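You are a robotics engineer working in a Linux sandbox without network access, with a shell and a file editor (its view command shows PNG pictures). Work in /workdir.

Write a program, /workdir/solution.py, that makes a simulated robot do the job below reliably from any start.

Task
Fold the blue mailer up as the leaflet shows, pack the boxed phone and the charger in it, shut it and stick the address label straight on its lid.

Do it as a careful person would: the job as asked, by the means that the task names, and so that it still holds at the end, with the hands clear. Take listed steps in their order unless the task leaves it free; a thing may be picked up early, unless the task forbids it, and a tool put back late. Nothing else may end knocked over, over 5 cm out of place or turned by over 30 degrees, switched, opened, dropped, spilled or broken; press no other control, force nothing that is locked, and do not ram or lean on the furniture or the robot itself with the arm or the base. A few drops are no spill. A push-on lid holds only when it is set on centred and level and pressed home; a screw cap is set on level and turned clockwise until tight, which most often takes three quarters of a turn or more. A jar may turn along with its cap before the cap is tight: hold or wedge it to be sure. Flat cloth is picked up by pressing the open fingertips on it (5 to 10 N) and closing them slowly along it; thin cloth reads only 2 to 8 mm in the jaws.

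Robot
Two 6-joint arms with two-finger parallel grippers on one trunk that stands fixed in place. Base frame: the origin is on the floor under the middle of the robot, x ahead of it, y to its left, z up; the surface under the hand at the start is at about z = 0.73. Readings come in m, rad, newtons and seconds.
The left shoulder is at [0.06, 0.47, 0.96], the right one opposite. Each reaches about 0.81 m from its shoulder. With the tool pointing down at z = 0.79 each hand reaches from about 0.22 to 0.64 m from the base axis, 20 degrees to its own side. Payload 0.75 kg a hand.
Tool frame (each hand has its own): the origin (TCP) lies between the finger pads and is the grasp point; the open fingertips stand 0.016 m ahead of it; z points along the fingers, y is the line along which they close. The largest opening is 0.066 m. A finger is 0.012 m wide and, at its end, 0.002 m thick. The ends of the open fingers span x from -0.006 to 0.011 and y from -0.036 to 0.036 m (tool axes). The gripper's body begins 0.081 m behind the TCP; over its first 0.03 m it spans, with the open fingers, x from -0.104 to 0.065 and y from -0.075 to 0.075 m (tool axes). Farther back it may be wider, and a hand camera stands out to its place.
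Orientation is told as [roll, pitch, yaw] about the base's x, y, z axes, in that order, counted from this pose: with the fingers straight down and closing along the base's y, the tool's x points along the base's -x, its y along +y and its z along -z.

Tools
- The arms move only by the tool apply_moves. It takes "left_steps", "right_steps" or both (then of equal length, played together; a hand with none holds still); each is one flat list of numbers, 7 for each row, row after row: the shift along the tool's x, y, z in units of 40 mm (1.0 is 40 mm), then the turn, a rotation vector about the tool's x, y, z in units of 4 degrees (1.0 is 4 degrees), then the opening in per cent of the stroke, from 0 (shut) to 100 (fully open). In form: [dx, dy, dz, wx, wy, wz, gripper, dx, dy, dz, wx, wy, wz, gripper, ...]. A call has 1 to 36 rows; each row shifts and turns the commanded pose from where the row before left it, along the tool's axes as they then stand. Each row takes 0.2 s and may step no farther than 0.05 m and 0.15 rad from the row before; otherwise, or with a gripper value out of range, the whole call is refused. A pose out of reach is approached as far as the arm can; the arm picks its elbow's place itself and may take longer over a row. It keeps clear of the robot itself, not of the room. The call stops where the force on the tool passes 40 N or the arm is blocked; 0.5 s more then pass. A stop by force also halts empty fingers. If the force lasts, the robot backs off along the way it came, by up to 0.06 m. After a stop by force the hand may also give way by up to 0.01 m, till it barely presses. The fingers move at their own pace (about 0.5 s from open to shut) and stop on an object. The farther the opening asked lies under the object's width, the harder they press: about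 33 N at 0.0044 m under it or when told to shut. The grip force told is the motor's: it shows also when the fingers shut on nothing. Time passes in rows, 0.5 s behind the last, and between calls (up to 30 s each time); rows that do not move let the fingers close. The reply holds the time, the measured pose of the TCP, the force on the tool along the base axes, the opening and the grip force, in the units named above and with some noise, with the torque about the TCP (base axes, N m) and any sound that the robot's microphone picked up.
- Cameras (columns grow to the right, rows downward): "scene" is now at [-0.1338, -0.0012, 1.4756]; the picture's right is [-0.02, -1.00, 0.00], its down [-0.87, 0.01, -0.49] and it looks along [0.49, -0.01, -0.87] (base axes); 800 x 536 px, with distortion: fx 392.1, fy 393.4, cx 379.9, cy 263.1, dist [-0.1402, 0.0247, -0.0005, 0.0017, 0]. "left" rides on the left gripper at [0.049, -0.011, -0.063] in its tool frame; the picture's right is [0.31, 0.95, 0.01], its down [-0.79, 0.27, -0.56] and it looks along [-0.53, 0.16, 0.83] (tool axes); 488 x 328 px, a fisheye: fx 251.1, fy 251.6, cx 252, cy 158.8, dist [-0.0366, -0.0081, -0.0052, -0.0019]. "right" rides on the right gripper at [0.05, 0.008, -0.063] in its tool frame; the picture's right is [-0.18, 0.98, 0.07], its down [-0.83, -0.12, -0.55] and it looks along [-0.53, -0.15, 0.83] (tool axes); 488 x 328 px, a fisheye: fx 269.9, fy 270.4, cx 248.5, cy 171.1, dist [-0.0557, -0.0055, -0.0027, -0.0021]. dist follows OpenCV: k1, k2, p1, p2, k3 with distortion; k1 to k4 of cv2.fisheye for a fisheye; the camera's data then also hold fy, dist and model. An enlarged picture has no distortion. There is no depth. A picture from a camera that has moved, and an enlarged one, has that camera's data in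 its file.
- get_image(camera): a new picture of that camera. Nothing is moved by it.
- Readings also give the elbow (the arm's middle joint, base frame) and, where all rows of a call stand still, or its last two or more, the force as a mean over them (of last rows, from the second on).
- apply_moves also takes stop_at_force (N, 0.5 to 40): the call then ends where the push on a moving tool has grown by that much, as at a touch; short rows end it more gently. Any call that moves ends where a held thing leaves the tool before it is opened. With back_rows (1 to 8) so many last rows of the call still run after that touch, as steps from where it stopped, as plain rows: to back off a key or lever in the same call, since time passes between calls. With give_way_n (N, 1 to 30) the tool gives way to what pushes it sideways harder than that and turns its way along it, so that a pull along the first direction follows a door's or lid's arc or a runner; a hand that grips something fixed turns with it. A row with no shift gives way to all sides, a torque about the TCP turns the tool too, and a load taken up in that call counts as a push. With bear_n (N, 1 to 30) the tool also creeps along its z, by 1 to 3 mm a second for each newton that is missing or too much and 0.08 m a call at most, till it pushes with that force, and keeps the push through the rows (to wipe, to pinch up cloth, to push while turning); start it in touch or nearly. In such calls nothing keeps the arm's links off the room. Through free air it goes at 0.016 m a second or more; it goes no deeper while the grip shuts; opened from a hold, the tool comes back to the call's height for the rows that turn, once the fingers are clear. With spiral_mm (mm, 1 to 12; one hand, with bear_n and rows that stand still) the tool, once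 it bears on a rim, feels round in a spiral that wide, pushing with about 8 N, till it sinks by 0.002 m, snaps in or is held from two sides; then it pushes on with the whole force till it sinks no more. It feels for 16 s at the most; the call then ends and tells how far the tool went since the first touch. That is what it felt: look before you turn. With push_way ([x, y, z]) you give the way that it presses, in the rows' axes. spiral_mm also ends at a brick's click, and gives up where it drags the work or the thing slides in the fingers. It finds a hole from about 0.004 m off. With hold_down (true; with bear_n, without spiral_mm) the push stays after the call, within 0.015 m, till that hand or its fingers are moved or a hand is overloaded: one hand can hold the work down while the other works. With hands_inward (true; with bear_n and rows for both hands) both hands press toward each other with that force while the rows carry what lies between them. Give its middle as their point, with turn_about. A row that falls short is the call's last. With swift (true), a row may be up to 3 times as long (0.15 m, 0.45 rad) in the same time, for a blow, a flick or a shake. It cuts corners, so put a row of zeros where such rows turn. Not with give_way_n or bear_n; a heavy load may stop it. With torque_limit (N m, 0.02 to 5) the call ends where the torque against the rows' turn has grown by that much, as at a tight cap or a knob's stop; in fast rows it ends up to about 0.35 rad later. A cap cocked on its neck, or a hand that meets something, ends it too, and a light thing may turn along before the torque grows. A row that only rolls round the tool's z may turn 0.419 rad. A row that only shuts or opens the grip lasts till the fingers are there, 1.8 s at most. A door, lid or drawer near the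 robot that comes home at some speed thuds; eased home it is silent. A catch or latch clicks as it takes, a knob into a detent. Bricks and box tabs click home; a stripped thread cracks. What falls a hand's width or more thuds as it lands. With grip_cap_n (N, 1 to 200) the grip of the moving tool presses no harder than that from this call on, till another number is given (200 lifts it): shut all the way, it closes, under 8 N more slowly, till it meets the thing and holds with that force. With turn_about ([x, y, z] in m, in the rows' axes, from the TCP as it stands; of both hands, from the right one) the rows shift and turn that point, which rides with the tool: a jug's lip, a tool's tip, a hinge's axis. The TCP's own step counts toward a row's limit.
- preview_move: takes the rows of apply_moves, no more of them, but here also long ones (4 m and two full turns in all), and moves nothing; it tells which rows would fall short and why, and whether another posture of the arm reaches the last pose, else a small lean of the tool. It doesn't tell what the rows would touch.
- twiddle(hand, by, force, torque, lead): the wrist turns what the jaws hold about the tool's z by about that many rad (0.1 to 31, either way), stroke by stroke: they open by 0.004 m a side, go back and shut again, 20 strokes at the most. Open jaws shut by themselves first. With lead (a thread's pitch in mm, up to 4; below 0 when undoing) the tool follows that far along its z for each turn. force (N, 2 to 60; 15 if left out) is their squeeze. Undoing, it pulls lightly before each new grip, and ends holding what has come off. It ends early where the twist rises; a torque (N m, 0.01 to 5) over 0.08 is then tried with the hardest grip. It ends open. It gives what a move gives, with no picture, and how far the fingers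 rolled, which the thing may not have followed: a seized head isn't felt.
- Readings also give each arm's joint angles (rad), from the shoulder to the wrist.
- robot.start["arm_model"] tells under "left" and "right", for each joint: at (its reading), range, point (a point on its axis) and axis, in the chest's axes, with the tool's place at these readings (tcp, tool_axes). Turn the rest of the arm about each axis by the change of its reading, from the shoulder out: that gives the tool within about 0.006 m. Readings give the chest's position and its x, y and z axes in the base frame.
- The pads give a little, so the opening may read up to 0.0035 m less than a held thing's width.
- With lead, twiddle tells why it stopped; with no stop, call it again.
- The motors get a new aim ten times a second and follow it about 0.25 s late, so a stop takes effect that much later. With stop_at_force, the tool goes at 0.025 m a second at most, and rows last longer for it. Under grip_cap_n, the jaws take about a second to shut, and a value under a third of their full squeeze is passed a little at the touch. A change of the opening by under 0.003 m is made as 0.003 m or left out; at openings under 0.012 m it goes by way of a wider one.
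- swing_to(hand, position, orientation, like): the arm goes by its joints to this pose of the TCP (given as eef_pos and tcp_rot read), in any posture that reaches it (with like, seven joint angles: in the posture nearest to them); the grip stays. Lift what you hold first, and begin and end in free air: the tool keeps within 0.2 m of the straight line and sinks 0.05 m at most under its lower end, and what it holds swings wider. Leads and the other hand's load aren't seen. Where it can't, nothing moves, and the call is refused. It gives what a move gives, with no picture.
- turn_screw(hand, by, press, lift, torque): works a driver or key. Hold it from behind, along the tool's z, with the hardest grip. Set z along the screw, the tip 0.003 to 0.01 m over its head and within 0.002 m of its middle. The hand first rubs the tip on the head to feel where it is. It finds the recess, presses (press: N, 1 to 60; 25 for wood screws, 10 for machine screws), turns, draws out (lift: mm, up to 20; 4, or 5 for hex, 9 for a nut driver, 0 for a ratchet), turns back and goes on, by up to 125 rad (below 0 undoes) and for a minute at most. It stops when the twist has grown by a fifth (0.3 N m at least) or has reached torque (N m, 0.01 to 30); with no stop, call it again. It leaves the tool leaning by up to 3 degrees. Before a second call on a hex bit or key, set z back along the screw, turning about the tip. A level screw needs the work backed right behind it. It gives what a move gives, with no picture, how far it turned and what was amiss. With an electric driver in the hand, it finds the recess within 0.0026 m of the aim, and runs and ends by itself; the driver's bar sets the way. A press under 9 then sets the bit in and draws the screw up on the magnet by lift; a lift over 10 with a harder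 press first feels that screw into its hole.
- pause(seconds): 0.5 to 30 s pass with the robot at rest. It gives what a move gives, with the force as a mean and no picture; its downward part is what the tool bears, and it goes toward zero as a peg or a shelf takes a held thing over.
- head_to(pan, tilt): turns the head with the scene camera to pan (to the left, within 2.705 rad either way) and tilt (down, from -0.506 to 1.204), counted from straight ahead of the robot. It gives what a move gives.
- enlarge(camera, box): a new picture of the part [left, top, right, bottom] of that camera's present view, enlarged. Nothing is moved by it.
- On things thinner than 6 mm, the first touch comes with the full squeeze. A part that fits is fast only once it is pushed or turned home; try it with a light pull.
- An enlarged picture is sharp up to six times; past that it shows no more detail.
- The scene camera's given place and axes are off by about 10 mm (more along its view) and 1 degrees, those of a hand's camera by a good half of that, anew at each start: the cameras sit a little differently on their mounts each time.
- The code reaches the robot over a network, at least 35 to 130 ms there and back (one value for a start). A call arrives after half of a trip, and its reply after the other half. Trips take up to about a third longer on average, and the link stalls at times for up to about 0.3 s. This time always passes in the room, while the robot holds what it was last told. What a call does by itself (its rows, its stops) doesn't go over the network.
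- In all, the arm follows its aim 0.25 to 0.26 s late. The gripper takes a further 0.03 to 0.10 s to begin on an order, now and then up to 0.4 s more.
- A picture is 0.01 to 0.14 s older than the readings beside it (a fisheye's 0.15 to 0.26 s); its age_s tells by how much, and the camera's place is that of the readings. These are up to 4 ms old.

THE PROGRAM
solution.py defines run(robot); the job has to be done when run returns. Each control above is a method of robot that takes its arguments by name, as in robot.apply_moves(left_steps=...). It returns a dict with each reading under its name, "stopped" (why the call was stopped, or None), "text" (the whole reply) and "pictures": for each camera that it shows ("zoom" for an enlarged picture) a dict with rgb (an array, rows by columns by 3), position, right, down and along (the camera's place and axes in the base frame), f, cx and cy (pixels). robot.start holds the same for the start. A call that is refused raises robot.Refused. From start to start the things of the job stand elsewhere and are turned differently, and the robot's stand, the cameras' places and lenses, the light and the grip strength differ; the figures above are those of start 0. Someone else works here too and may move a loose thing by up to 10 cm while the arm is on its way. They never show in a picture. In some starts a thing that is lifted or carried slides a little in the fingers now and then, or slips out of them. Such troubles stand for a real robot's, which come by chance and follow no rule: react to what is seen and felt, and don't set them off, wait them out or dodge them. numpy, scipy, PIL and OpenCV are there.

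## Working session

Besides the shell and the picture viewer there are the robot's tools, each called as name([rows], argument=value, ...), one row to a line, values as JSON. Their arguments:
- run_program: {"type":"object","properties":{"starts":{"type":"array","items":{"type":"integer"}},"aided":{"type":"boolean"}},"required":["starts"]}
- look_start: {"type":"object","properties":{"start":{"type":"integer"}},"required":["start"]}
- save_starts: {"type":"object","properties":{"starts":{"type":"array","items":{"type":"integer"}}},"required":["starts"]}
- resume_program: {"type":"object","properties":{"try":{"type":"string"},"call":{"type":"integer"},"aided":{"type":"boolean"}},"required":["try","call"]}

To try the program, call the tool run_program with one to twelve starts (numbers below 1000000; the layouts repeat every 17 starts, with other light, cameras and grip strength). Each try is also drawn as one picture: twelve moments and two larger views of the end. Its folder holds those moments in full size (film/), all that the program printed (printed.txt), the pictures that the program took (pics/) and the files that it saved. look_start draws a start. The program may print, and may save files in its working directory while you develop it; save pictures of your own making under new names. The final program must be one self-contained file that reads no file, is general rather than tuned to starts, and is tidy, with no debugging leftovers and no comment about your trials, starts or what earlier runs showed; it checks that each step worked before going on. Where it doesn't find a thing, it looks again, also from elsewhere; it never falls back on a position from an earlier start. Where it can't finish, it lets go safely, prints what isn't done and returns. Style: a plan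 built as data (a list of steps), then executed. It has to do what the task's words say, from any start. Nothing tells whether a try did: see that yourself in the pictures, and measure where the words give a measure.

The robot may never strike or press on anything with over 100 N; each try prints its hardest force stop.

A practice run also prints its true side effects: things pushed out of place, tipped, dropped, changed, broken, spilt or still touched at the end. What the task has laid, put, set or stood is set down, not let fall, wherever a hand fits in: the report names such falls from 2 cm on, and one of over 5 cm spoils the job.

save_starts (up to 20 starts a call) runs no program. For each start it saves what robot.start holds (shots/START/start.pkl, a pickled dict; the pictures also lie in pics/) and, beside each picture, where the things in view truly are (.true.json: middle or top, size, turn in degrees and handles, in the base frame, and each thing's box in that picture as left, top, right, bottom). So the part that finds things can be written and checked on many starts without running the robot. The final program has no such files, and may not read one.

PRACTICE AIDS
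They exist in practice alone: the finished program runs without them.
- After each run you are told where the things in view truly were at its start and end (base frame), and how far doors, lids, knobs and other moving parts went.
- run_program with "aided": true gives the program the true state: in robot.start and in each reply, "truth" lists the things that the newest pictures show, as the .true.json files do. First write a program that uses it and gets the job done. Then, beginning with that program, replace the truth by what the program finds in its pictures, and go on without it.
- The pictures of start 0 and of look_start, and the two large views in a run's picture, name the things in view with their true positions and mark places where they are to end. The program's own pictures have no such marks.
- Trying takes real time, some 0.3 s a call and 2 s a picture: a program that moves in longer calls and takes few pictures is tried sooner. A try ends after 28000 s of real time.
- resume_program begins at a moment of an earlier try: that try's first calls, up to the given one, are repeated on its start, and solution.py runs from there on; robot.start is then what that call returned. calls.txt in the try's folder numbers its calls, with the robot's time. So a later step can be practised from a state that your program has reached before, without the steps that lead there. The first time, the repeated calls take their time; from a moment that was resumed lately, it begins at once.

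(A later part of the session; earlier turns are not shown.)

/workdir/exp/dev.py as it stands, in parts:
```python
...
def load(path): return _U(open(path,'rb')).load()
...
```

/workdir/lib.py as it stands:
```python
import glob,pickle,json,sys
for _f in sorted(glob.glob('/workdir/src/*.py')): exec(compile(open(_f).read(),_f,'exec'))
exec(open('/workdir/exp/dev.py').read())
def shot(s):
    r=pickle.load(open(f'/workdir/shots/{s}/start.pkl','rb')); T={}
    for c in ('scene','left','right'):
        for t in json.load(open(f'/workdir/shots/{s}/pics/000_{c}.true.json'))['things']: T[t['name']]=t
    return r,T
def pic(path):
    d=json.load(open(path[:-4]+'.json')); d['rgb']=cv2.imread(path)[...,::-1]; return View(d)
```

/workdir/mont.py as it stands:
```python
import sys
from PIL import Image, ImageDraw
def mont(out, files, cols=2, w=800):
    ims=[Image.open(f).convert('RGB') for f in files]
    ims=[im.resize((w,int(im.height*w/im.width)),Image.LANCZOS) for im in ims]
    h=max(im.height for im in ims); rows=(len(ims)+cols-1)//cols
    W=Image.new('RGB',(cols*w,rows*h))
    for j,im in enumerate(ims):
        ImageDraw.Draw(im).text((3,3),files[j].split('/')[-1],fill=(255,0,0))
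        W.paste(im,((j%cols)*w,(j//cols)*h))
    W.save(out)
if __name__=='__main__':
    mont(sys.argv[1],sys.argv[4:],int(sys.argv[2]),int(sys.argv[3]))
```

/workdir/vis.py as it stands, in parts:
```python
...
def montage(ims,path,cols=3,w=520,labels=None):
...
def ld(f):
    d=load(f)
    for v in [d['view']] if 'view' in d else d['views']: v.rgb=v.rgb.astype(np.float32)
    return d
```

```bash
cd /workdir && cat exp/dev.py exp/truth.py exp/all.py exp/r.py exp/cal.py; cat tr1.py; cat vis.py
```

```text
import pickle, sys, os, traceback, time
np.set_printoptions(suppress=True, linewidth=220, precision=1)
LONG={'front':'front wall','back':'back wall','lid':'lid','flap':'tuck flap'}; SHORT={'front':'F','back':'B','lid':'L','flap':'T'}
for _s in HANDS:
    for _a,_b,_c in (('front ear','front ear','fe'),('back ear','back ear','be'),('outer','outer wall','o'),('top','wall top','t'),('inner','inner wall','i'),('wing','lid wing','w')):
        LONG[_s+' '+_a]=_s+' '+_b; SHORT[_s+' '+_a]=_s[0]+_c
class Spy:
    def __init__(s,robot): s.r=robot; s.start=robot.start; s.Refused=robot.Refused; s.n=0; s.truth={}; s.fresh={}; s.shown={}; s.note(robot.start)
    def note(s,r):
        for t in r.get('truth') or []: s.truth[t['name']]=t; s.fresh[t['name']]=t
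        f=s.fresh; m=f.get('blue mailer'); P='blue mailer '
        if m and r.get('truth'):
            X=rot_z(np.radians(m['yaw']+90))[:,0]
            for par,ch,sg in (('back wall','back ear',1),('front wall','front ear',-1),('lid','lid wing',1)):
                for h in HANDS:
                    c=f.get(P+h+' '+ch)
                    if c and P+par not in f and (par!='lid' or P+'back wall' in f):
                        a=np.array(c['axis'])*SIDE[h]; a=np.degrees(np.arctan2(sg*a[2],a@X)); a=(a+90)%360-90
                        f[P+par]={'now':a-(f[P+'back wall']['now'] if par=='lid' else 0)}
    def __getattr__(s,name):
        def f(**k):
            s.n+=1
            if name not in('get_image','enlarge'): s.fresh={}
            r=getattr(s.r,name)(**k); s.note(r)
            if r.get('stopped'): print('   STOP',s.n,r['stopped'][:160])
            for line in r['text'].split('\n'):
                key=line.split(':')[0]
                if name not in('get_image','enlarge') and not key.startswith(('left_','right_','left joints','right joints','chest','head pan','stopped','stops so')) and key!='t': print('   TEXT',s.n,line[:200])
            return r
        return f
def true_angles(spy): return {n:spy.fresh['blue mailer '+l]['now'] for n,l in LONG.items() if 'blue mailer '+l in spy.fresh}
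def true_state(job):
    f=job.body.robot.fresh; P=[]; A=true_angles(job.body.robot); B=None
    for h in HANDS:
        t=A.pop(h+' top',None); i=A.pop(h+' inner',None)
        if t is not None and i is not None: A[h+' inner']=t+i
    for n in ('front','back','left outer','right outer'):
        t=f.get('blue mailer '+LONG[n])
        if t and 'pivot' in t: P.append((PANELS[n][1],t['pivot']))
    m=f.get('blue mailer')
    if m: P.append((np.zeros(3),m['centre']))
    if m or len(P)>1:
        yaw=np.radians(m['yaw']+90) if m else yaw_of(job.box); a,b=map(np.array,zip(*P))
        x=least_squares(lambda x:np.r_[(apply(flat_pose(x[0],x[1],0,x[2]),a)-b)[:,:2].ravel(),(x[2]-yaw)*(0.057 if m else 1e-4)],[0.3,0,yaw]).x
        B=flat_pose(x[0],x[1],job.box[2,3],x[2])
    return B,A
def changes(spy):
    out=''
    for n,a in true_angles(spy).items():
        if abs(a-spy.shown.get(n,0))>=1.5: spy.shown[n]=a; out+=' %s%.0f'%(SHORT[n],a+.01)
    for n,k in (('blue mailer','box'),(PHONE,'ph'),(CHARGER,'ch'),(LABEL,'lab'),('label feeder','feed')):
        m=spy.fresh.get(n)
        if m:
            v=np.array([*np.array(m['centre'])*1000,m['yaw']+90*(k in('box','lab')),m['tilt']])
            if np.abs(v-spy.shown.get(k,0)).max()>=2: spy.shown[k]=v; out+=' %s(%.0f %.0f %.0f y%.0f t%.0f)'%(k,*v)
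    return out
FINE=set(); EYES=[]; SHOW=set(); FOCUS=[20,0,50,200]
def ints(v): return ' '.join('%d'%round(x) for x in v)
def _trace(self,paths,step=30,_play=Hands.play,**o):
    f=sys._getframe(1)
    while f.f_code.co_name=='go': f=f.f_back
    if f.f_code.co_name in FINE and len(paths)==1:
        (h,path),=paths.items()
        for a in path: _trace(self,{h:[a]},step,**o)
        return
    try:
        _play(self,paths,step,**o)
        if f.f_code.co_name=='_trace' or f.f_code.co_name in SHOW: self.zoom(apply(self.box,mm(*FOCUS[:3])),FOCUS[3]/1000); [self.body.look(h) for h in EYES]
    finally:
        b=self.body; B=self.box if self.box is not None else np.eye(4); s=''
        for h in paths:
            a=paths[h][-1]; p=apply(inv(B)@b.where(h),a.at)*1000
            if f.f_code.co_name!='park': s+=' %s[%s] e[%s] F[%s] g%.1f'%(h[0].upper(),ints(p),ints(p-apply(inv(B)@a.T,a.at)*1000),ints(np.array(b.reply[h+'_force'])@B[:3,:3]),b.reply[h+'_grip_width']*1000)
        print('#%d %s%s |%s'%(b.robot.n,f.f_code.co_name,s,changes(b.robot)))
class _P(pickle.Pickler):
    def persistent_id(s,o):
        if isinstance(o,type) and globals().get(o.__name__) is o and o.__module__==Spy.__module__: return o.__name__
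class _U(pickle.Unpickler):
    def persistent_load(s,n): return globals()[n]
def dump(o,path):
    with open(path,'wb') as f: _P(f).dump(o)
def load(path): return _U(open(path,'rb')).load()
def small(v): v=copy.copy(v); v.rgb=v.rgb.astype(np.uint8); return v
def save(job,name):
    r=job.body.robot; job.body.robot=None; rep=job.body.reply; job.body.reply={k:v for k,v in rep.items() if k!='pictures'}
    w=job.wide; job.wide=copy.copy(w); job.wide.rgb=None
    dump((job,r.n,r.truth,r.shown),'ck_%s.pkl'%name); job.body.robot=r; job.wide=w; job.body.reply=rep
def resume(spy,path):
    job,spy.n,spy.truth,spy.shown=load('/workdir/runs/'+path); job.body.robot=spy; return job
STEPS=[(s,st[i+1:]) for st in PLAN for i,s in enumerate(st)]
def steps(job,first=0,last=99):
    for k,(s,rest) in list(enumerate(STEPS))[first:last+1]:
        save(job,k); print('STEP',k,s.name,'call',job.body.robot.n,'t',round(job.body.reply['t'])); job.carry_out(s,rest)
    save(job,k+1); print('END',k+1,'call',job.body.robot.n,'t',round(job.body.reply['t']))
def run(robot):
    sys.stdout=open('out.txt','w',buffering=1); Hands.play=_trace
    try: main(Spy(robot))
    except Exception: traceback.print_exc(file=sys.stdout)
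def dbg(job,*a):
    if type(job) is Job and type(job.body.robot) is Spy: print('   ',*a)
def state(job,tag=''):
    if type(job) is not Job or type(job.body.robot) is not Spy: return
    job.body.look('scene'); job.body.look('left'); job.body.look('right'); job.zoom(apply(job.box,mm(*FOCUS[:3])),FOCUS[3]/1000)
    print('   ',tag,' '.join('%s%.0f'%(SHORT[n],a) for n,a in true_angles(job.body.robot).items()))
def hands_now(job): return {h:(job.body.where(h),job.body.reply[h+'_grip_width']) for h in HANDS}
def true_thing(job,name):
    t=job.body.robot.truth[name]; s=np.array(t['size'])
    if name==LABEL: return Block(flat_pose(*t['centre'][:2],job.box[2,3]+FEEDER_HEIGHT,np.radians(t['yaw']+90)),mm(76,56,0))
    return Block(flat_pose(*t['centre'][:2],job.box[2,3]+s[2],np.radians(t['yaw'])),s)
def _see(job,*names):
    v=job.zoom(apply(job.box,mm(60,0,40)),0.27)
    for n in PANELS:
        if n!='floor' and n not in true_angles(job.body.robot) and (n in names or n.replace('top','inner') in names): job.zoom(apply(job.box,slab(n,job.angles).mean((0,1))),0.045)
    B,A=true_state(job)
    old=dict(job.body.robot.shown)
    for h in HANDS: old[h+' inner']=old.get(h+' inner',0)+old.pop(h+' top',0)
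    job.angles.update({n:a for n,a in old.items() if n in PANELS})
    dump(dict(view=small(v),box=job.box,angles=dict(job.angles),names=names,B=B,A=A,hands=hands_now(job),truth=job.body.robot.fresh),'see_%03d.pkl'%job.body.robot.n)
    job.angles.update(A); job.box=job.box if B is None else B
    print('#%d see'%job.body.robot.n,{n:A.get(n) and round(A[n]) for n in names},changes(job.body.robot))
def snap(job,kind,name,v): dump(dict(view=small(v),box=job.box,name=name,things=dict(job.things),hands=hands_now(job),truth=job.body.robot.truth),'%s_%03d.pkl'%(kind,job.body.robot.n))
def _locate(job,name,camera='scene'):
    if camera=='scene':
        snap(job,'area',name,job.zoom(np.array([0.42,-0.3 if name==LABEL else 0.27,0.75]),0.33))
        v=job.zoom(true_thing(job,name).T[:3,3],0.12)
    else: v=job.body.look(camera)
    snap(job,'thing',name,v); job.things[name]=true_thing(job,name); print('#%d locate'%job.body.robot.n,name,changes(job.body.robot))
def _slipped(job,name):
    snap(job,'held',name,job.body.look('left')); snap(job,'held',name,job.zoom(apply(job.box,mm(0,0,85)),0.12))
    return 1000*apply(inv(job.box),job.body.robot.truth[name]['centre'])[1]
def _packed(job,name,level):
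    snap(job,'packed',name,job.zoom(apply(job.box,mm(0,0,30)),0.12))
    return np.abs(apply(inv(job.box),job.body.robot.truth[name]['centre'])).max()<0.04
def _straightened(job,frame):
    snap(job,'held',LABEL,job.zoom(apply(frame,mm(0,0,35)),0.1)); return frame
def _labelled(job):
    snap(job,'packed',LABEL,job.zoom(apply(job.box,mm(0,0,60)),0.12))
    return np.abs(apply(inv(job.box),job.body.robot.truth[LABEL]['centre'])[:2]).max()<0.04
Job.see,Job.locate,Job.slipped,Job.packed,Job.straightened,Job.labelled=_see,_locate,_slipped,_packed,_straightened,_labelled
def main(robot):
    job=Job(Body(robot)); job.survey(); save(job,'cal'); print('CAL call',robot.n,job.box[:3,3]*1000,np.degrees(yaw_of(job.box)),robot.truth.get('blue mailer'))
    job.clear_table(); job.park_free_hands(); job.see(); steps(job)
def main(robot):
    job=resume(robot,'059_start14/ck_3.pkl'); job.fold_front(); state(job)
EXTRA=[(120,330,150,90,30,90),(180,270,130,110,30,60),(10,320,150,80,25,110),(150,130,130,140,30,90),(-30,100,150,60,20,130),(60,200,120,90,55,180),(120,260,120,100,50,150)]
def main(robot):
    global calibrate
    VIEWPOINTS.extend(EXTRA); c=calibrate
    def cal(body,sightings,blank):
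        dump(dict(s=[(small(v),e) for v,e in sightings],blank=blank,truth=robot.truth,head=body.head_error),'sight%d.pkl'%(len(sightings)>1)); print(len(sightings)); return c(body,sightings,blank)
    calibrate=cal; L=Body.look
    def look(b,*a):
        v=L(b,*a); v.n=robot.n; return v
    Body.look=look
    job=Job(Body(robot)); job.survey(); save(job,'cal')
exec(open('/workdir/vis.py').read())
import json
def robot_solids(hand,T,opening):
    _,pts,_=forward(hand,inverse(hand,T)); ball=np.vstack([cuboid((-36,36),(-36,36),(-36,36)),0.06*np.eye(3),-0.06*np.eye(3)])
    return [*apply(T,hand_parts(hand,opening)),*[np.vstack([a+ball,b+ball]) for a,b in ((pts[0],pts[2]),(pts[2],pts[3]),(pts[3],apply(T,mm(0,0,-150))))]]
def hidden_of(view,hands,box):
    im=np.zeros(view.size[::-1],np.uint8)
    for s in [cuboid((100,196),(-400,400),(833,)),apply(box,cuboid((-35,35),(-70,70),(10,35)))]+[s for h,(T,o) in hands.items() for s in robot_solids(h,T,o)]:
        cv2.fillConvexPoly(im,cv2.convexHull(np.int32(view.project(s))),1)
    return cv2.dilate(im,disc(12))>0
def other_blue(run,view,cache={}):
    if run not in cache:
        job=load(run+'/ck_cal.pkl')[0]; w=job.wide; w.T=job.body.camera_pose(w)
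        fs=sorted(glob.glob(run+'/pics/*_scene.png')); w.rgb=np.float32(Image.open(fs[-1] if len(fs)<3 else fs[1] if fs[0].endswith('000_scene.png') else fs[0]).convert('RGB'))
        sil=Shape(np.r_[job.box[:2,3]*1000,np.degrees(yaw_of(job.box)),np.zeros(14)],job.box[2,3],w).silhouette()
        m=(blueness(w.rgb)>0.1*w.rgb[...,2]+4)&(cv2.dilate(sil,disc(3))==0)
        cache[run]=(w,cv2.dilate(np.uint8(m),disc(1)))
    w,m=cache[run]
    g=np.stack(np.meshgrid(np.arange(0,view.size[0],2)+.5,np.arange(0,view.size[1],2)+.5),-1)
    px=w.project(apply(view.T,view.rays(g))).reshape(g.shape)
    return cv2.resize(sample(m,px),tuple(view.size))>0
def st(box,a): return np.r_[box[:2,3]*1000,np.degrees(yaw_of(box)),[a.get(n,np.nan) for n in CREASES]]
def draw(t,x):
    im=t.view.rgb.copy(); im[t.card==0]=im[t.card==0]*0.6+[60,0,60]; im[t.to_cut<2.5]=[255,160,0]; sh=t.shape(x)
    for p in t.view.project(sh.edge_points(sh.outline(),True)): cv2.circle(im,tuple(np.int32(p*16)),24,(0,255,0),-1,cv2.LINE_AA,4)
    for p in t.view.project(sh.edge_points(sh.cuts())): cv2.circle(im,tuple(np.int32(p*16)),24,(255,0,0),-1,cv2.LINE_AA,4)
    return im
if __name__=='__main__':
    run='/workdir/runs/'+sys.argv[1]; pick=sys.argv[2:]; ims=[]; labs=[]; mine=None
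    print(' '*22+' '.join('%7s'%n for n in ['x','y','yaw']+[SHORT[n] for n in CREASES]))
    for f in sorted(glob.glob(run+'/see_*.pkl')):
        if pick and f[-7:-4] not in pick: continue
        d=ld(f); v=d['view']; t0=time.time(); e=st(d['box'],d['angles'])
        t=Tracker(v,d['box'][2,3],hidden_of(v,d['hands'],d['box']),other_blue(run,v))
        x=t.fit(e if mine is None else mine,e,d['names']); mine=x; tr=st(d['B'] if d['B'] is not None else np.full((4,4),np.nan),d['A'])
        print(f[-7:-4],'%6s %.1fs m%.3f'%(''.join(SHORT[n] for n in d['names']),time.time()-t0,t.misfit(x)),' '.join(('%4.0f'%a)+('%+3.0f'%(a-b) if b==b else '   ') for a,b in zip(x,tr)))
        ims.append(draw(t,x)); labs.append(f[-7:-4])
    montage(ims,'/workdir/pics/m.png',*((2,800) if len(ims)<5 else (5,400)),labs)
import glob,sys,os
src=''.join(open(f).read() for f in sorted(glob.glob('/workdir/src/*.py')))+open('/workdir/exp/dev.py').read()
exec(compile(src,'all','exec'),globals())
from PIL import Image
def montage(ims,path,cols=3,w=520,labels=None):
    out=[]
    for i,im in enumerate(ims):
        im=np.clip(im,0,255).astype(np.uint8)
        if im.ndim==2: im=np.dstack([im]*3)
        im=cv2.resize(im,(w,int(w*ims[0].shape[0]/ims[0].shape[1])),interpolation=cv2.INTER_AREA)
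        if labels: cv2.putText(im,str(labels[i]),(3,13),0,0.45,(255,0,0),1)
        out.append(im)
    while len(out)%cols: out.append(np.zeros_like(out[0]))
    Image.fromarray(np.vstack([np.hstack(out[i:i+cols]) for i in range(0,len(out),cols)])).save(path)
def ld(f):
    d=load(f)
    for v in [d['view']] if 'view' in d else d['views']: v.rgb=v.rgb.astype(np.float32)
    return d
```

```bash
cd /workdir; cat dry.py; cat th1.py | head -70
```

```text
"""offline kinematic dry run of the whole plan on a saved start: python3 dry.py START [v]"""
exec(open('/workdir/lib.py').read()); exec(open('/workdir/exp/truth.py').read())
import itertools, functools
from scipy.spatial import ConvexHull
def dense(P):
    H=ConvexHull(P); E={tuple(sorted(e)) for s in H.simplices for e in itertools.combinations(s,2)}
    return np.vstack([P]+[P[a]+(P[b]-P[a])*np.linspace(0,1,2+int(np.linalg.norm(P[b]-P[a])/0.006))[1:-1,None] for a,b in E]),np.unique(np.round(H.equations,6),axis=0),P.mean(0),np.linalg.norm(P-P.mean(0),axis=1).max()
@functools.lru_cache(None)
def parts(o,h): return dict(zip('f1 f2 root1 root2 rail cam d405 motor'.split(),map(dense,hand_parts(h,o/1000))))
PAN={n:dense(slab(n,{}).reshape(-1,3)) for n in PANELS}
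def gap(A,TA,B,TB):
    X=inv(TB)@TA
    if np.linalg.norm(apply(X,A[2])-B[2])>A[3]+B[3]+.012: return 99
    a=(apply(X,A[0])@B[1][:,:3].T+B[1][:,3]).max(1).min(); b=(apply(inv(X),B[0])@A[1][:,:3].T+A[1][:,3]).max(1).min()
    return min(a,b)*1000
def clear(job,st,h):
    out={}
    def put(k,g,what):
        if k not in out or g<out[k][0]: out[k]=(g,what)
    T,o=st[h]; o2=OTHER[h]; PP={m:job.box@panel_pose(m,job.angles) for m in PAN} if V else {}
    for n,P in parts(round(o*1000),h).items():
        W=apply(T,P[0]); put('plat',1000*PLATFORM.clearance(W).min(),h[0]+n)
        for k,b in job.things.items(): put(k,1000*(feeder_of(b) if k==LABEL else b).clearance(W).min(),h[0]+n)
        if not V: continue
        if n[0]!='f': put('table',(W[:,2].min()-job.box[2,3])*1000,h[0]+n)
        for m,Q in parts(round(st[o2][1]*1000),o2).items(): put('hands',gap(P,T,Q,st[o2][0]),h[0]+n+'/'+m)
        for m,Q in PAN.items():
            if n[0]=='f' and m=='floor': continue
            put('fing' if n[0]=='f' else 'body',gap(P,T,Q,PP[m]),h[0]+n+'/'+m)
    return out
class Dry:
    Refused=KeyError
    def __init__(s,k): s.n=0; s.start,s.truth=shot(k); s.fresh={}
ROWS=[]; _cf=Arm.command_for
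def cf(self,goal):
    r=_cf(self,goal); ROWS.append((self.hand,self.q.copy(),{h:(a.goal.T,a.opening if goal.opening is None or a is not self else goal.opening) for h,a in job.body.arms.items() if a.goal})); return r
Arm.command_for=cf
def call(self,name,**k):
    self.robot.n+=1; r=dict(self.reply); r['stopped']=None
    r['t']+=k.get('seconds',0)+0.7+0.2*len(k.get('left_steps',k.get('right_steps',[])))/7
    for h,a in self.arms.items():
        if a.q is None: continue
        T=forward(h,a.q)[0]; r[h+'_eef_pos']=T[:3,3]; r[h+'_tcp_rot']=Rotation.from_matrix(T[:3,:3]@DOWN).as_euler('xyz'); r[h+'_joint angles']=np.insert(a.q,2,0); r[h+'_grip_width']=max(a.opening,0.002)
    self.reply=r; return r
Body.call=call; _mv=Body.move
def mv(self,paths,*a,**k):
    ROWS.clear(); r=_mv(self,paths,*a,**k); best={}
    for h,q,st in ROWS[::-3]:
        for key,v in clear(job,st,h).items():
            if key not in best or v[0]<best[key][0]: best[key]=v
    Q=np.array([q for _,q,_ in ROWS]); f=sys._getframe(1)
    while f.f_code.co_name in('go','play','mv2'): f=f.f_back
    w=' '.join('%s %.0f(%s)'%(k,*v) for k,v in best.items() if v[0]<(3 if k=='fing' else 8 if V else 4) and not(f.f_code.co_name in('pick','slide','peel') and k in job.things) and not (k=='fing' and globals()['STEP']<0.016))
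    if Q[:,4].min()<0.28: w+=' q5 %.2f'%Q[:,4].min()
    if Q[:,2].min()<0.5: w+=' q3 %.2f'%Q[:,2].min()
    if abs(Q[:,3::2]).max()>2.95: w+=' q46 %.2f'%abs(Q[:,3::2]).max()
    if Q[:,4].max()>2.05: w+=' q5 %.2f'%Q[:,4].max()
    key=(f.f_code.co_name,re.sub(r'[-0-9.]+(?=[( ]|$)','',w))
    if w and (V or key not in SEEN): SEEN.add(key); print('  %s<%s:%d %s'%(f.f_code.co_name,f.f_back.f_code.co_name,f.f_lineno,'+'.join(h[0] for h in paths)),w)
def mv2(self,paths,step,**k): globals()['STEP']=step; mv(self,paths,step,**k)
Body.move=mv2
DONE=set(); SEEN=set(); import warnings; warnings.simplefilter('ignore')
Job.see=lambda *a:None; Job.stays=lambda *a:True; Job.gripped=Rehearsal.gripped; Job.straightened=lambda s,f:(DONE.add(LABEL),f)[1]; Job.locate=lambda *a:None
Job.slipped=lambda s,n:(DONE.add(n),s.things.pop(n),0)[2]; Job.packed=lambda s,n,l:n in DONE; Job.labelled=lambda s:LABEL in DONE
_sl=Job.slide
def sl(s,n,g): print(' slide',n,ints(s.things[n].T[:2,3]*1000),'->',ints(g[:2]*1000)); _sl(s,n,g); s.things[n].T[:3,3]=g
Job.slide=sl; _wp=Job.work_pose
def wp(s,r,b,*a):
    g=_wp(s,r,b,*a)
    if sys._getframe(1).f_code.co_name=='make_room' and g is not b: print(' pose',CUR[:22],ints([*g[:2,3]*1000,np.degrees(yaw_of(g))]),'|',' '.join('%s%.0f'%(n,m) for n,m in zip('back label feed plat Lq2: Lq3: Lq5: Lq6: Rq2: Rq3: Rq5: Rq6:'.split(),r.margins(g,[BACKDROP,s.things[LABEL],feeder_of(s.things[LABEL])])) if m<14))
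    return g
Job.work_pose=wp
V='v' in sys.argv
for k in [int(a) for a in sys.argv[1:] if a!='v']:
    robot=Dry(k); job=Job(Body(robot)); DONE.clear(); SEEN.clear(); m=robot.truth['blue mailer']; t0=time.time()
    job.box=flat_pose(*m['centre'][:2],m['foot_top_z'][0],np.radians(m['yaw']+90)); print('START',k,m['centre'],m['yaw']+90)
    for n,d in ((PHONE,dict(centre=[.45,.38],yaw=0,size=[.132,.056,.017])),(CHARGER,dict(centre=[.3,.42],yaw=0,size=[.056,.04,.017]))): robot.truth.setdefault(n,d)
    job.things={n:true_thing(job,n) for n in (PHONE,CHARGER,LABEL)}
    for h in HANDS: job.body.swing(h,job.aside(h))
    try:
        job.clear_table(); job.park_free_hands()
        for s,rest in STEPS:
            CUR=s.name
            if V: print(s.name,round(job.body.reply['t']))
            job.carry_out(s,rest)
    except Trouble as e: print("TROUBLE",e,[(f.name,f.lineno) for f in traceback.extract_tb(e.__traceback__)][1:4])
    print(' t',round(job.body.reply['t']),'cpu',round(time.time()-t0))
__name__='x'; exec(open('/workdir/tr1.py').read())
ims=[];labs=[]
for run in sys.argv[1:]:
  for f in sorted(glob.glob('/workdir/runs/%s/area_*.pkl'%run)+glob.glob('/workdir/runs/%s/thing_*.pkl'%run),key=lambda f:(f[:28],f[-7:])):
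    d=ld(f); v=d['view']; n=d['name']; t=d['truth'][n]; L=LOOKS[n]; z=d['box'][2,3]+L.height; t0=time.time()
    TT=flat_pose(*t['centre'][:2],z,np.radians(t['yaw']+90*(n==LABEL)))
    hid=hidden_of(v,d['hands'],d['box']) if v.camera=='scene' else np.zeros(v.size[::-1])
    if 'area' in f: T,s=find_outline(v,n,pose(p=(0.44,-0.3 if n==LABEL else 0.25,z)),(0.25,0.3),np.arange(-90,90,3),hid)
    else: T,s=find_outline(v,n,TT@flat_pose(.004,-.005,0,.05),(0.02,0.02),np.arange(-15,16,1.5),hid)
    T2,sz,sh=fit_outline(v,n,T,L.outline); E=inv(TT)@T2; E1=inv(TT)@T
    print(f[14:-4],v.camera[0],n[:5],'s%.2f sh%.2f'%(s,sh),'coarse',ints(E1[:2,3]*1000),'fine',(T2-TT)[:2,3]*1000,'%.1f'%np.degrees(wrap(2*yaw_of(E))/2),sz*1000,np.array(t['size'])*1000,'%.1fs'%(time.time()-t0))
```

```bash
cd /workdir && ls shots/17 shots/17/pics; python3 - <<'EOF'
import json,glob
for s in range(37):
    f=glob.glob(f'shots/{s}/pics/*scene*.true.json')
    d=json.load(open(f[0]))
    if s==0: print(d.keys())
    L=d['things'] if 'things' in d else list(d.values())[0]
    o='%2d '%s; others=[]
    for t in L:
        n=t['name']
        if n in('boxed phone','charger','address label','label feeder','blue mailer'):
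            o+=' %s(%s|%s y%d t%d)'%(n[:2]+n[-2:],' '.join('%d'%round(1000*x) for x in t['centre']),' '.join('%d'%round(1000*x) for x in t['size']),t['yaw'],t['tilt'])
        elif not n.startswith('blue mailer'): others.append(n)
    print(o)
EOF
```

```text
shots/17:
pics
start.pkl

shots/17/pics:
000_left.json
000_left.png
000_left.true.json
000_right.json
000_right.png
000_right.true.json
000_scene.json
000_scene.png
000_scene.true.json
dict_keys(['time_s', 'things'])
 0  bler(317 -63 732|186 103 3 y-87 t0) bone(469 300 739|132 56 17 y-59 t0) cher(259 244 738|58 41 16 y174 t0) adel(404 -347 805|56 76 0 y-83 t0) laer(449 -342 768|120 118 75 y-83 t0)
 1  bler(324 -37 734|186 103 3 y-94 t0) bone(395 352 741|132 56 17 y-53 t0) cher(270 309 742|57 41 18 y-124 t0) adel(507 -308 808|56 76 0 y-49 t0)
 2  bler(351 -75 733|186 103 3 y-105 t0) bone(492 336 740|132 56 17 y-8 t0) cher(286 322 741|59 42 18 y-132 t0) adel(458 -342 807|56 76 0 y-114 t0)
 3  bler(335 25 737|186 103 3 y-100 t0) bone(576 292 744|132 56 17 y131 t0) cher(388 339 744|56 40 18 y124 t0) adel(278 -305 811|56 76 0 y-94 t0)
 4  bler(355 -42 727|186 103 3 y-88 t0) bone(532 398 734|132 56 17 y56 t0) cher(443 217 734|54 39 18 y-104 t0) adel(490 -326 801|56 76 0 y-93 t0)
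 5  bler(294 73 732|186 103 3 y-123 t0) bone(418 439 739|132 56 17 y-101 t0) cher(267 320 739|60 43 17 y128 t0) adel(428 -215 806|56 76 0 y-114 t0)
 6  bler(334 -61 733|186 103 3 y-82 t0) bone(450 225 740|132 56 17 y155 t0) cher(332 326 740|59 42 17 y97 t0) adel(450 -358 807|56 76 0 y-115 t0)
 7  bler(326 -28 729|186 103 3 y-94 t0) bone(386 406 736|132 56 17 y-134 t0) cher(543 123 736|56 40 17 y65 t0) adel(442 -308 803|56 76 0 y-83 t0)
 8  bler(338 2 728|186 103 3 y-83 t0) bone(522 420 735|132 56 17 y-39 t0) cher(520 267 736|54 39 18 y-76 t0) adel(505 -302 802|56 76 0 y-90 t0)
 9  bler(308 54 722|186 103 3 y-89 t0) bone(594 256 729|132 56 17 y140 t0) cher(467 295 729|54 38 17 y-113 t0) adel(512 -209 796|56 76 0 y-77 t0)
10  bler(269 19 732|186 103 3 y-97 t0) bone(466 292 739|132 56 17 y-149 t0) cher(249 375 739|57 41 18 y146 t0) adel(399 -221 806|56 76 0 y-109 t0)
11  bler(313 65 732|186 103 3 y-102 t0) bone(544 259 739|132 56 17 y43 t0) cher(281 327 739|53 38 17 y111 t0) adel(354 -286 806|56 76 0 y-66 t0) laer(395 -267 768|120 118 75 y-66 t0)
12  bler(347 -18 736|186 103 3 y-93 t0) bone(420 395 743|132 56 17 y99 t0) cher(282 345 743|60 43 17 y-142 t0) adel(474 -288 810|56 76 0 y-95 t0)
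13  bler(332 -87 721|186 103 3 y-96 t0) bone(537 73 728|132 56 17 y178 t0) cher(268 262 729|54 38 17 y-77 t0) adel(458 -444 795|56 76 0 y-106 t0)
14  bler(358 63 735|186 103 3 y-126 t0) bone(635 186 742|132 56 17 y-1 t0) cher(524 381 742|59 42 16 y104 t0) adel(478 -389 809|56 76 0 y-79 t0)
15  bler(374 -41 730|186 103 3 y-78 t0) bone(520 188 737|132 56 17 y-27 t0) cher(252 354 738|55 40 18 y-23 t0) adel(468 -375 804|56 76 0 y-114 t0)
16  bler(358 -77 733|186 103 3 y-79 t0) bone(452 228 740|132 56 17 y-19 t0) cher(345 270 740|57 41 17 y-2 t0) adel(513 -297 806|56 76 0 y-102 t0)
17  bler(317 -63 732|186 103 3 y-87 t0) bone(469 300 739|132 56 17 y-59 t0) cher(259 244 738|58 41 16 y174 t0) adel(404 -347 805|56 76 0 y-83 t0) laer(449 -342 768|120 118 75 y-83 t0)
18  bler(324 -37 734|186 103 3 y-94 t0) bone(395 352 741|132 56 17 y-53 t0) cher(270 309 742|57 41 18 y-124 t0) adel(507 -308 808|56 76 0 y-49 t0)
19  bler(351 -75 733|186 103 3 y-105 t0) bone(492 336 740|132 56 17 y-8 t0) cher(286 322 741|59 42 18 y-132 t0) adel(458 -342 807|56 76 0 y-114 t0)
20  bler(335 25 737|186 103 3 y-100 t0) bone(576 292 744|132 56 17 y131 t0) cher(388 339 744|56 40 18 y124 t0) adel(278 -305 811|56 76 0 y-94 t0)
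21  bler(355 -42 727|186 103 3 y-88 t0) bone(532 398 734|132 56 17 y56 t0) cher(443 217 734|54 39 18 y-104 t0) adel(490 -326 801|56 76 0 y-93 t0)
22  bler(294 73 732|186 103 3 y-123 t0) bone(418 439 739|132 56 17 y-101 t0) cher(267 320 739|60 43 17 y128 t0) adel(428 -215 806|56 76 0 y-114 t0)
23  bler(334 -61 733|186 103 3 y-82 t0) bone(450 225 740|132 56 17 y155 t0) cher(332 326 740|59 42 17 y97 t0) adel(450 -358 807|56 76 0 y-115 t0)
24  bler(326 -28 729|186 103 3 y-94 t0) bone(386 406 736|132 56 17 y-134 t0) cher(543 123 736|56 40 17 y65 t0) adel(442 -308 803|56 76 0 y-83 t0)
25  bler(338 2 728|186 103 3 y-83 t0) bone(522 420 735|132 56 17 y-39 t0) cher(520 267 736|54 39 18 y-76 t0) adel(505 -302 802|56 76 0 y-90 t0)
26  bler(308 54 722|186 103 3 y-89 t0) bone(594 256 729|132 56 17 y140 t0) cher(467 295 729|54 38 17 y-113 t0) adel(512 -209 796|56 76 0 y-77 t0)
27  bler(269 19 732|186 103 3 y-97 t0) bone(466 292 739|132 56 17 y-149 t0) cher(249 375 739|57 41 18 y146 t0) adel(399 -221 806|56 76 0 y-109 t0)
28  bler(313 65 732|186 103 3 y-102 t0) bone(544 259 739|132 56 17 y43 t0) cher(281 327 739|53 38 17 y111 t0) adel(355 -286 806|56 76 0 y-65 t0)
29  bler(347 -18 736|186 103 3 y-93 t0) bone(420 395 743|132 56 17 y99 t0) cher(282 345 743|60 43 17 y-142 t0) adel(474 -288 810|56 76 0 y-95 t0)
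30  bler(332 -87 721|186 103 3 y-96 t0) bone(537 73 728|132 56 17 y178 t0) cher(268 262 729|54 38 17 y-77 t0) adel(458 -444 795|56 76 0 y-106 t0)
31  bler(358 63 735|186 103 3 y-126 t0) bone(635 186 742|132 56 17 y-1 t0) cher(524 381 742|59 42 16 y104 t0) adel(478 -389 809|56 76 0 y-79 t0)
32  bler(374 -41 730|186 103 3 y-78 t0) bone(520 188 737|132 56 17 y-27 t0) cher(252 354 738|55 40 18 y-23 t0) adel(468 -375 804|56 76 0 y-114 t0)
33  bler(358 -77 733|186 103 3 y-79 t0) bone(452 228 740|132 56 17 y-19 t0) cher(345 270 740|57 41 17 y-2 t0) adel(513 -297 806|56 76 0 y-102 t0)
34  bler(317 -63 732|186 103 3 y-87 t0) bone(468 300 739|132 56 17 y-59 t0) cher(259 244 738|58 41 16 y174 t0) adel(405 -347 805|56 76 0 y-83 t0) laer(449 -342 768|120 118 75 y-83 t0)
35  bler(324 -37 734|186 103 3 y-94 t0) bone(395 352 741|132 56 17 y-53 t0) cher(270 309 742|57 41 18 y-124 t0) adel(507 -308 808|56 76 0 y-49 t0)
36  bler(351 -75 733|186 103 3 y-105 t0) bone(492 336 740|132 56 17 y-8 t0) cher(286 322 741|59 42 18 y-132 t0) adel(458 -343 807|56 76 0 y-114 t0)
```

```bash
cd /workdir && python3 - <<'EOF'
import json,glob
for s in (0,6,13,23,30):
    names={}
    for f in glob.glob(f'shots/{s}/pics/*.true.json'):
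        for t in json.load(open(f))['things']:
            if not t['name'].startswith('blue mailer') and t['name'] not in('boxed phone','charger','address label','label feeder'): names[t['name']]=(t['centre'],t['size'])
    print(s,names)
EOF
ls runs/059_start8 runs/068_start10 | head -120; python3 mont.py pics/m.png 2 800 shots/6/pics/000_scene.png shots/23/pics/000_scene.png shots/13/pics/000_scene.png shots/15/pics/000_scene.png
```

```text
0 {}
6 {}
13 {}
23 {}
30 {}
runs/059_start8:
area_031.pkl
area_033.pkl
area_035.pkl
area_044.pkl
area_412.pkl
calls.txt
ck_0.pkl
ck_1.pkl
ck_10.pkl
ck_11.pkl
ck_12.pkl
ck_13.pkl
ck_14.pkl
ck_15.pkl
ck_16.pkl
ck_17.pkl
ck_18.pkl
ck_19.pkl
ck_2.pkl
ck_20.pkl
ck_21.pkl
ck_3.pkl
ck_4.pkl
ck_5.pkl
ck_6.pkl
ck_7.pkl
ck_8.pkl
ck_9.pkl
ck_cal.pkl
film
film.png
held_319.pkl
held_320.pkl
held_336.pkl
held_337.pkl
held_419.pkl
out.txt
packed_307.pkl
packed_328.pkl
packed_329.pkl
packed_345.pkl
packed_409.pkl
packed_438.pkl
pics
printed.txt
see_047.pkl
see_054.pkl
see_067.pkl
see_084.pkl
see_091.pkl
see_103.pkl
see_115.pkl
see_133.pkl
see_145.pkl
see_156.pkl
see_167.pkl
see_178.pkl
see_185.pkl
see_200.pkl
see_220.pkl
see_228.pkl
see_250.pkl
see_270.pkl
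see_278.pkl
see_286.pkl
see_306.pkl
see_309.pkl
see_327.pkl
see_344.pkl
see_350.pkl
see_359.pkl
see_369.pkl
see_381.pkl
see_408.pkl
see_437.pkl
solution.py
thing_032.pkl
thing_034.pkl
thing_036.pkl
thing_038.pkl
thing_045.pkl
thing_314.pkl
thing_331.pkl
thing_413.pkl

runs/068_start10:
area_052.pkl
area_054.pkl
area_056.pkl
calls.txt
ck_cal.pkl
film
film.png
out.txt
pics
printed.txt
sight0.pkl
sight1.pkl
solution.py
thing_053.pkl
thing_055.pkl
thing_057.pkl
```

View /workdir/pics/m.png

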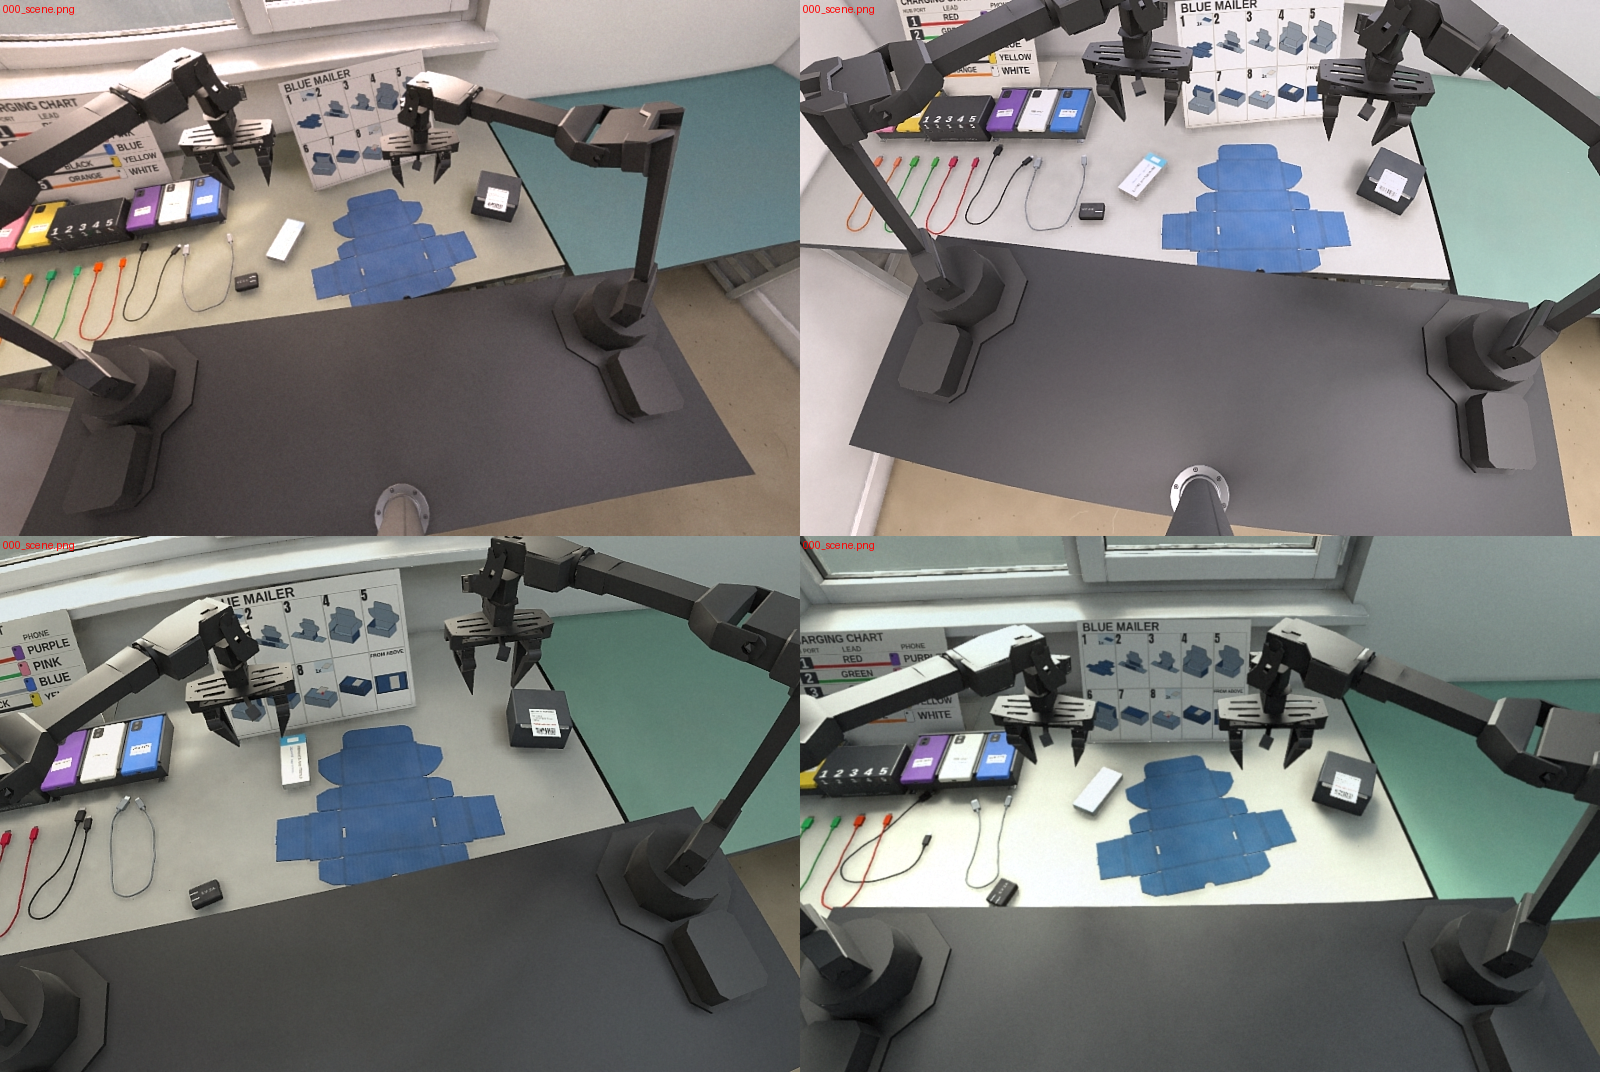

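```bash
cd /workdir && python3 - <<'EOF'
exec(open('vis.py').read())
fs=sorted(glob.glob('runs/059_start8/held_*.pkl')+glob.glob('runs/059_start8/packed_*.pkl')+glob.glob('runs/059_start8/thing_413.pkl'),key=lambda f:f[-7:])
ims=[ld(f)['view'].rgb for f in fs]
montage(ims,'pics/m.png',4,420,[f[16:] for f in fs])
EOF
ls runs/054_*/held* runs/059_*/held*
```

```text
runs/059_start13/held_379.pkl
runs/059_start13/held_380.pkl
runs/059_start8/held_319.pkl
runs/059_start8/held_320.pkl
runs/059_start8/held_336.pkl
runs/059_start8/held_337.pkl
runs/059_start8/held_419.pklls: cannot access 'runs/054_*/held*': No such file or directory
```

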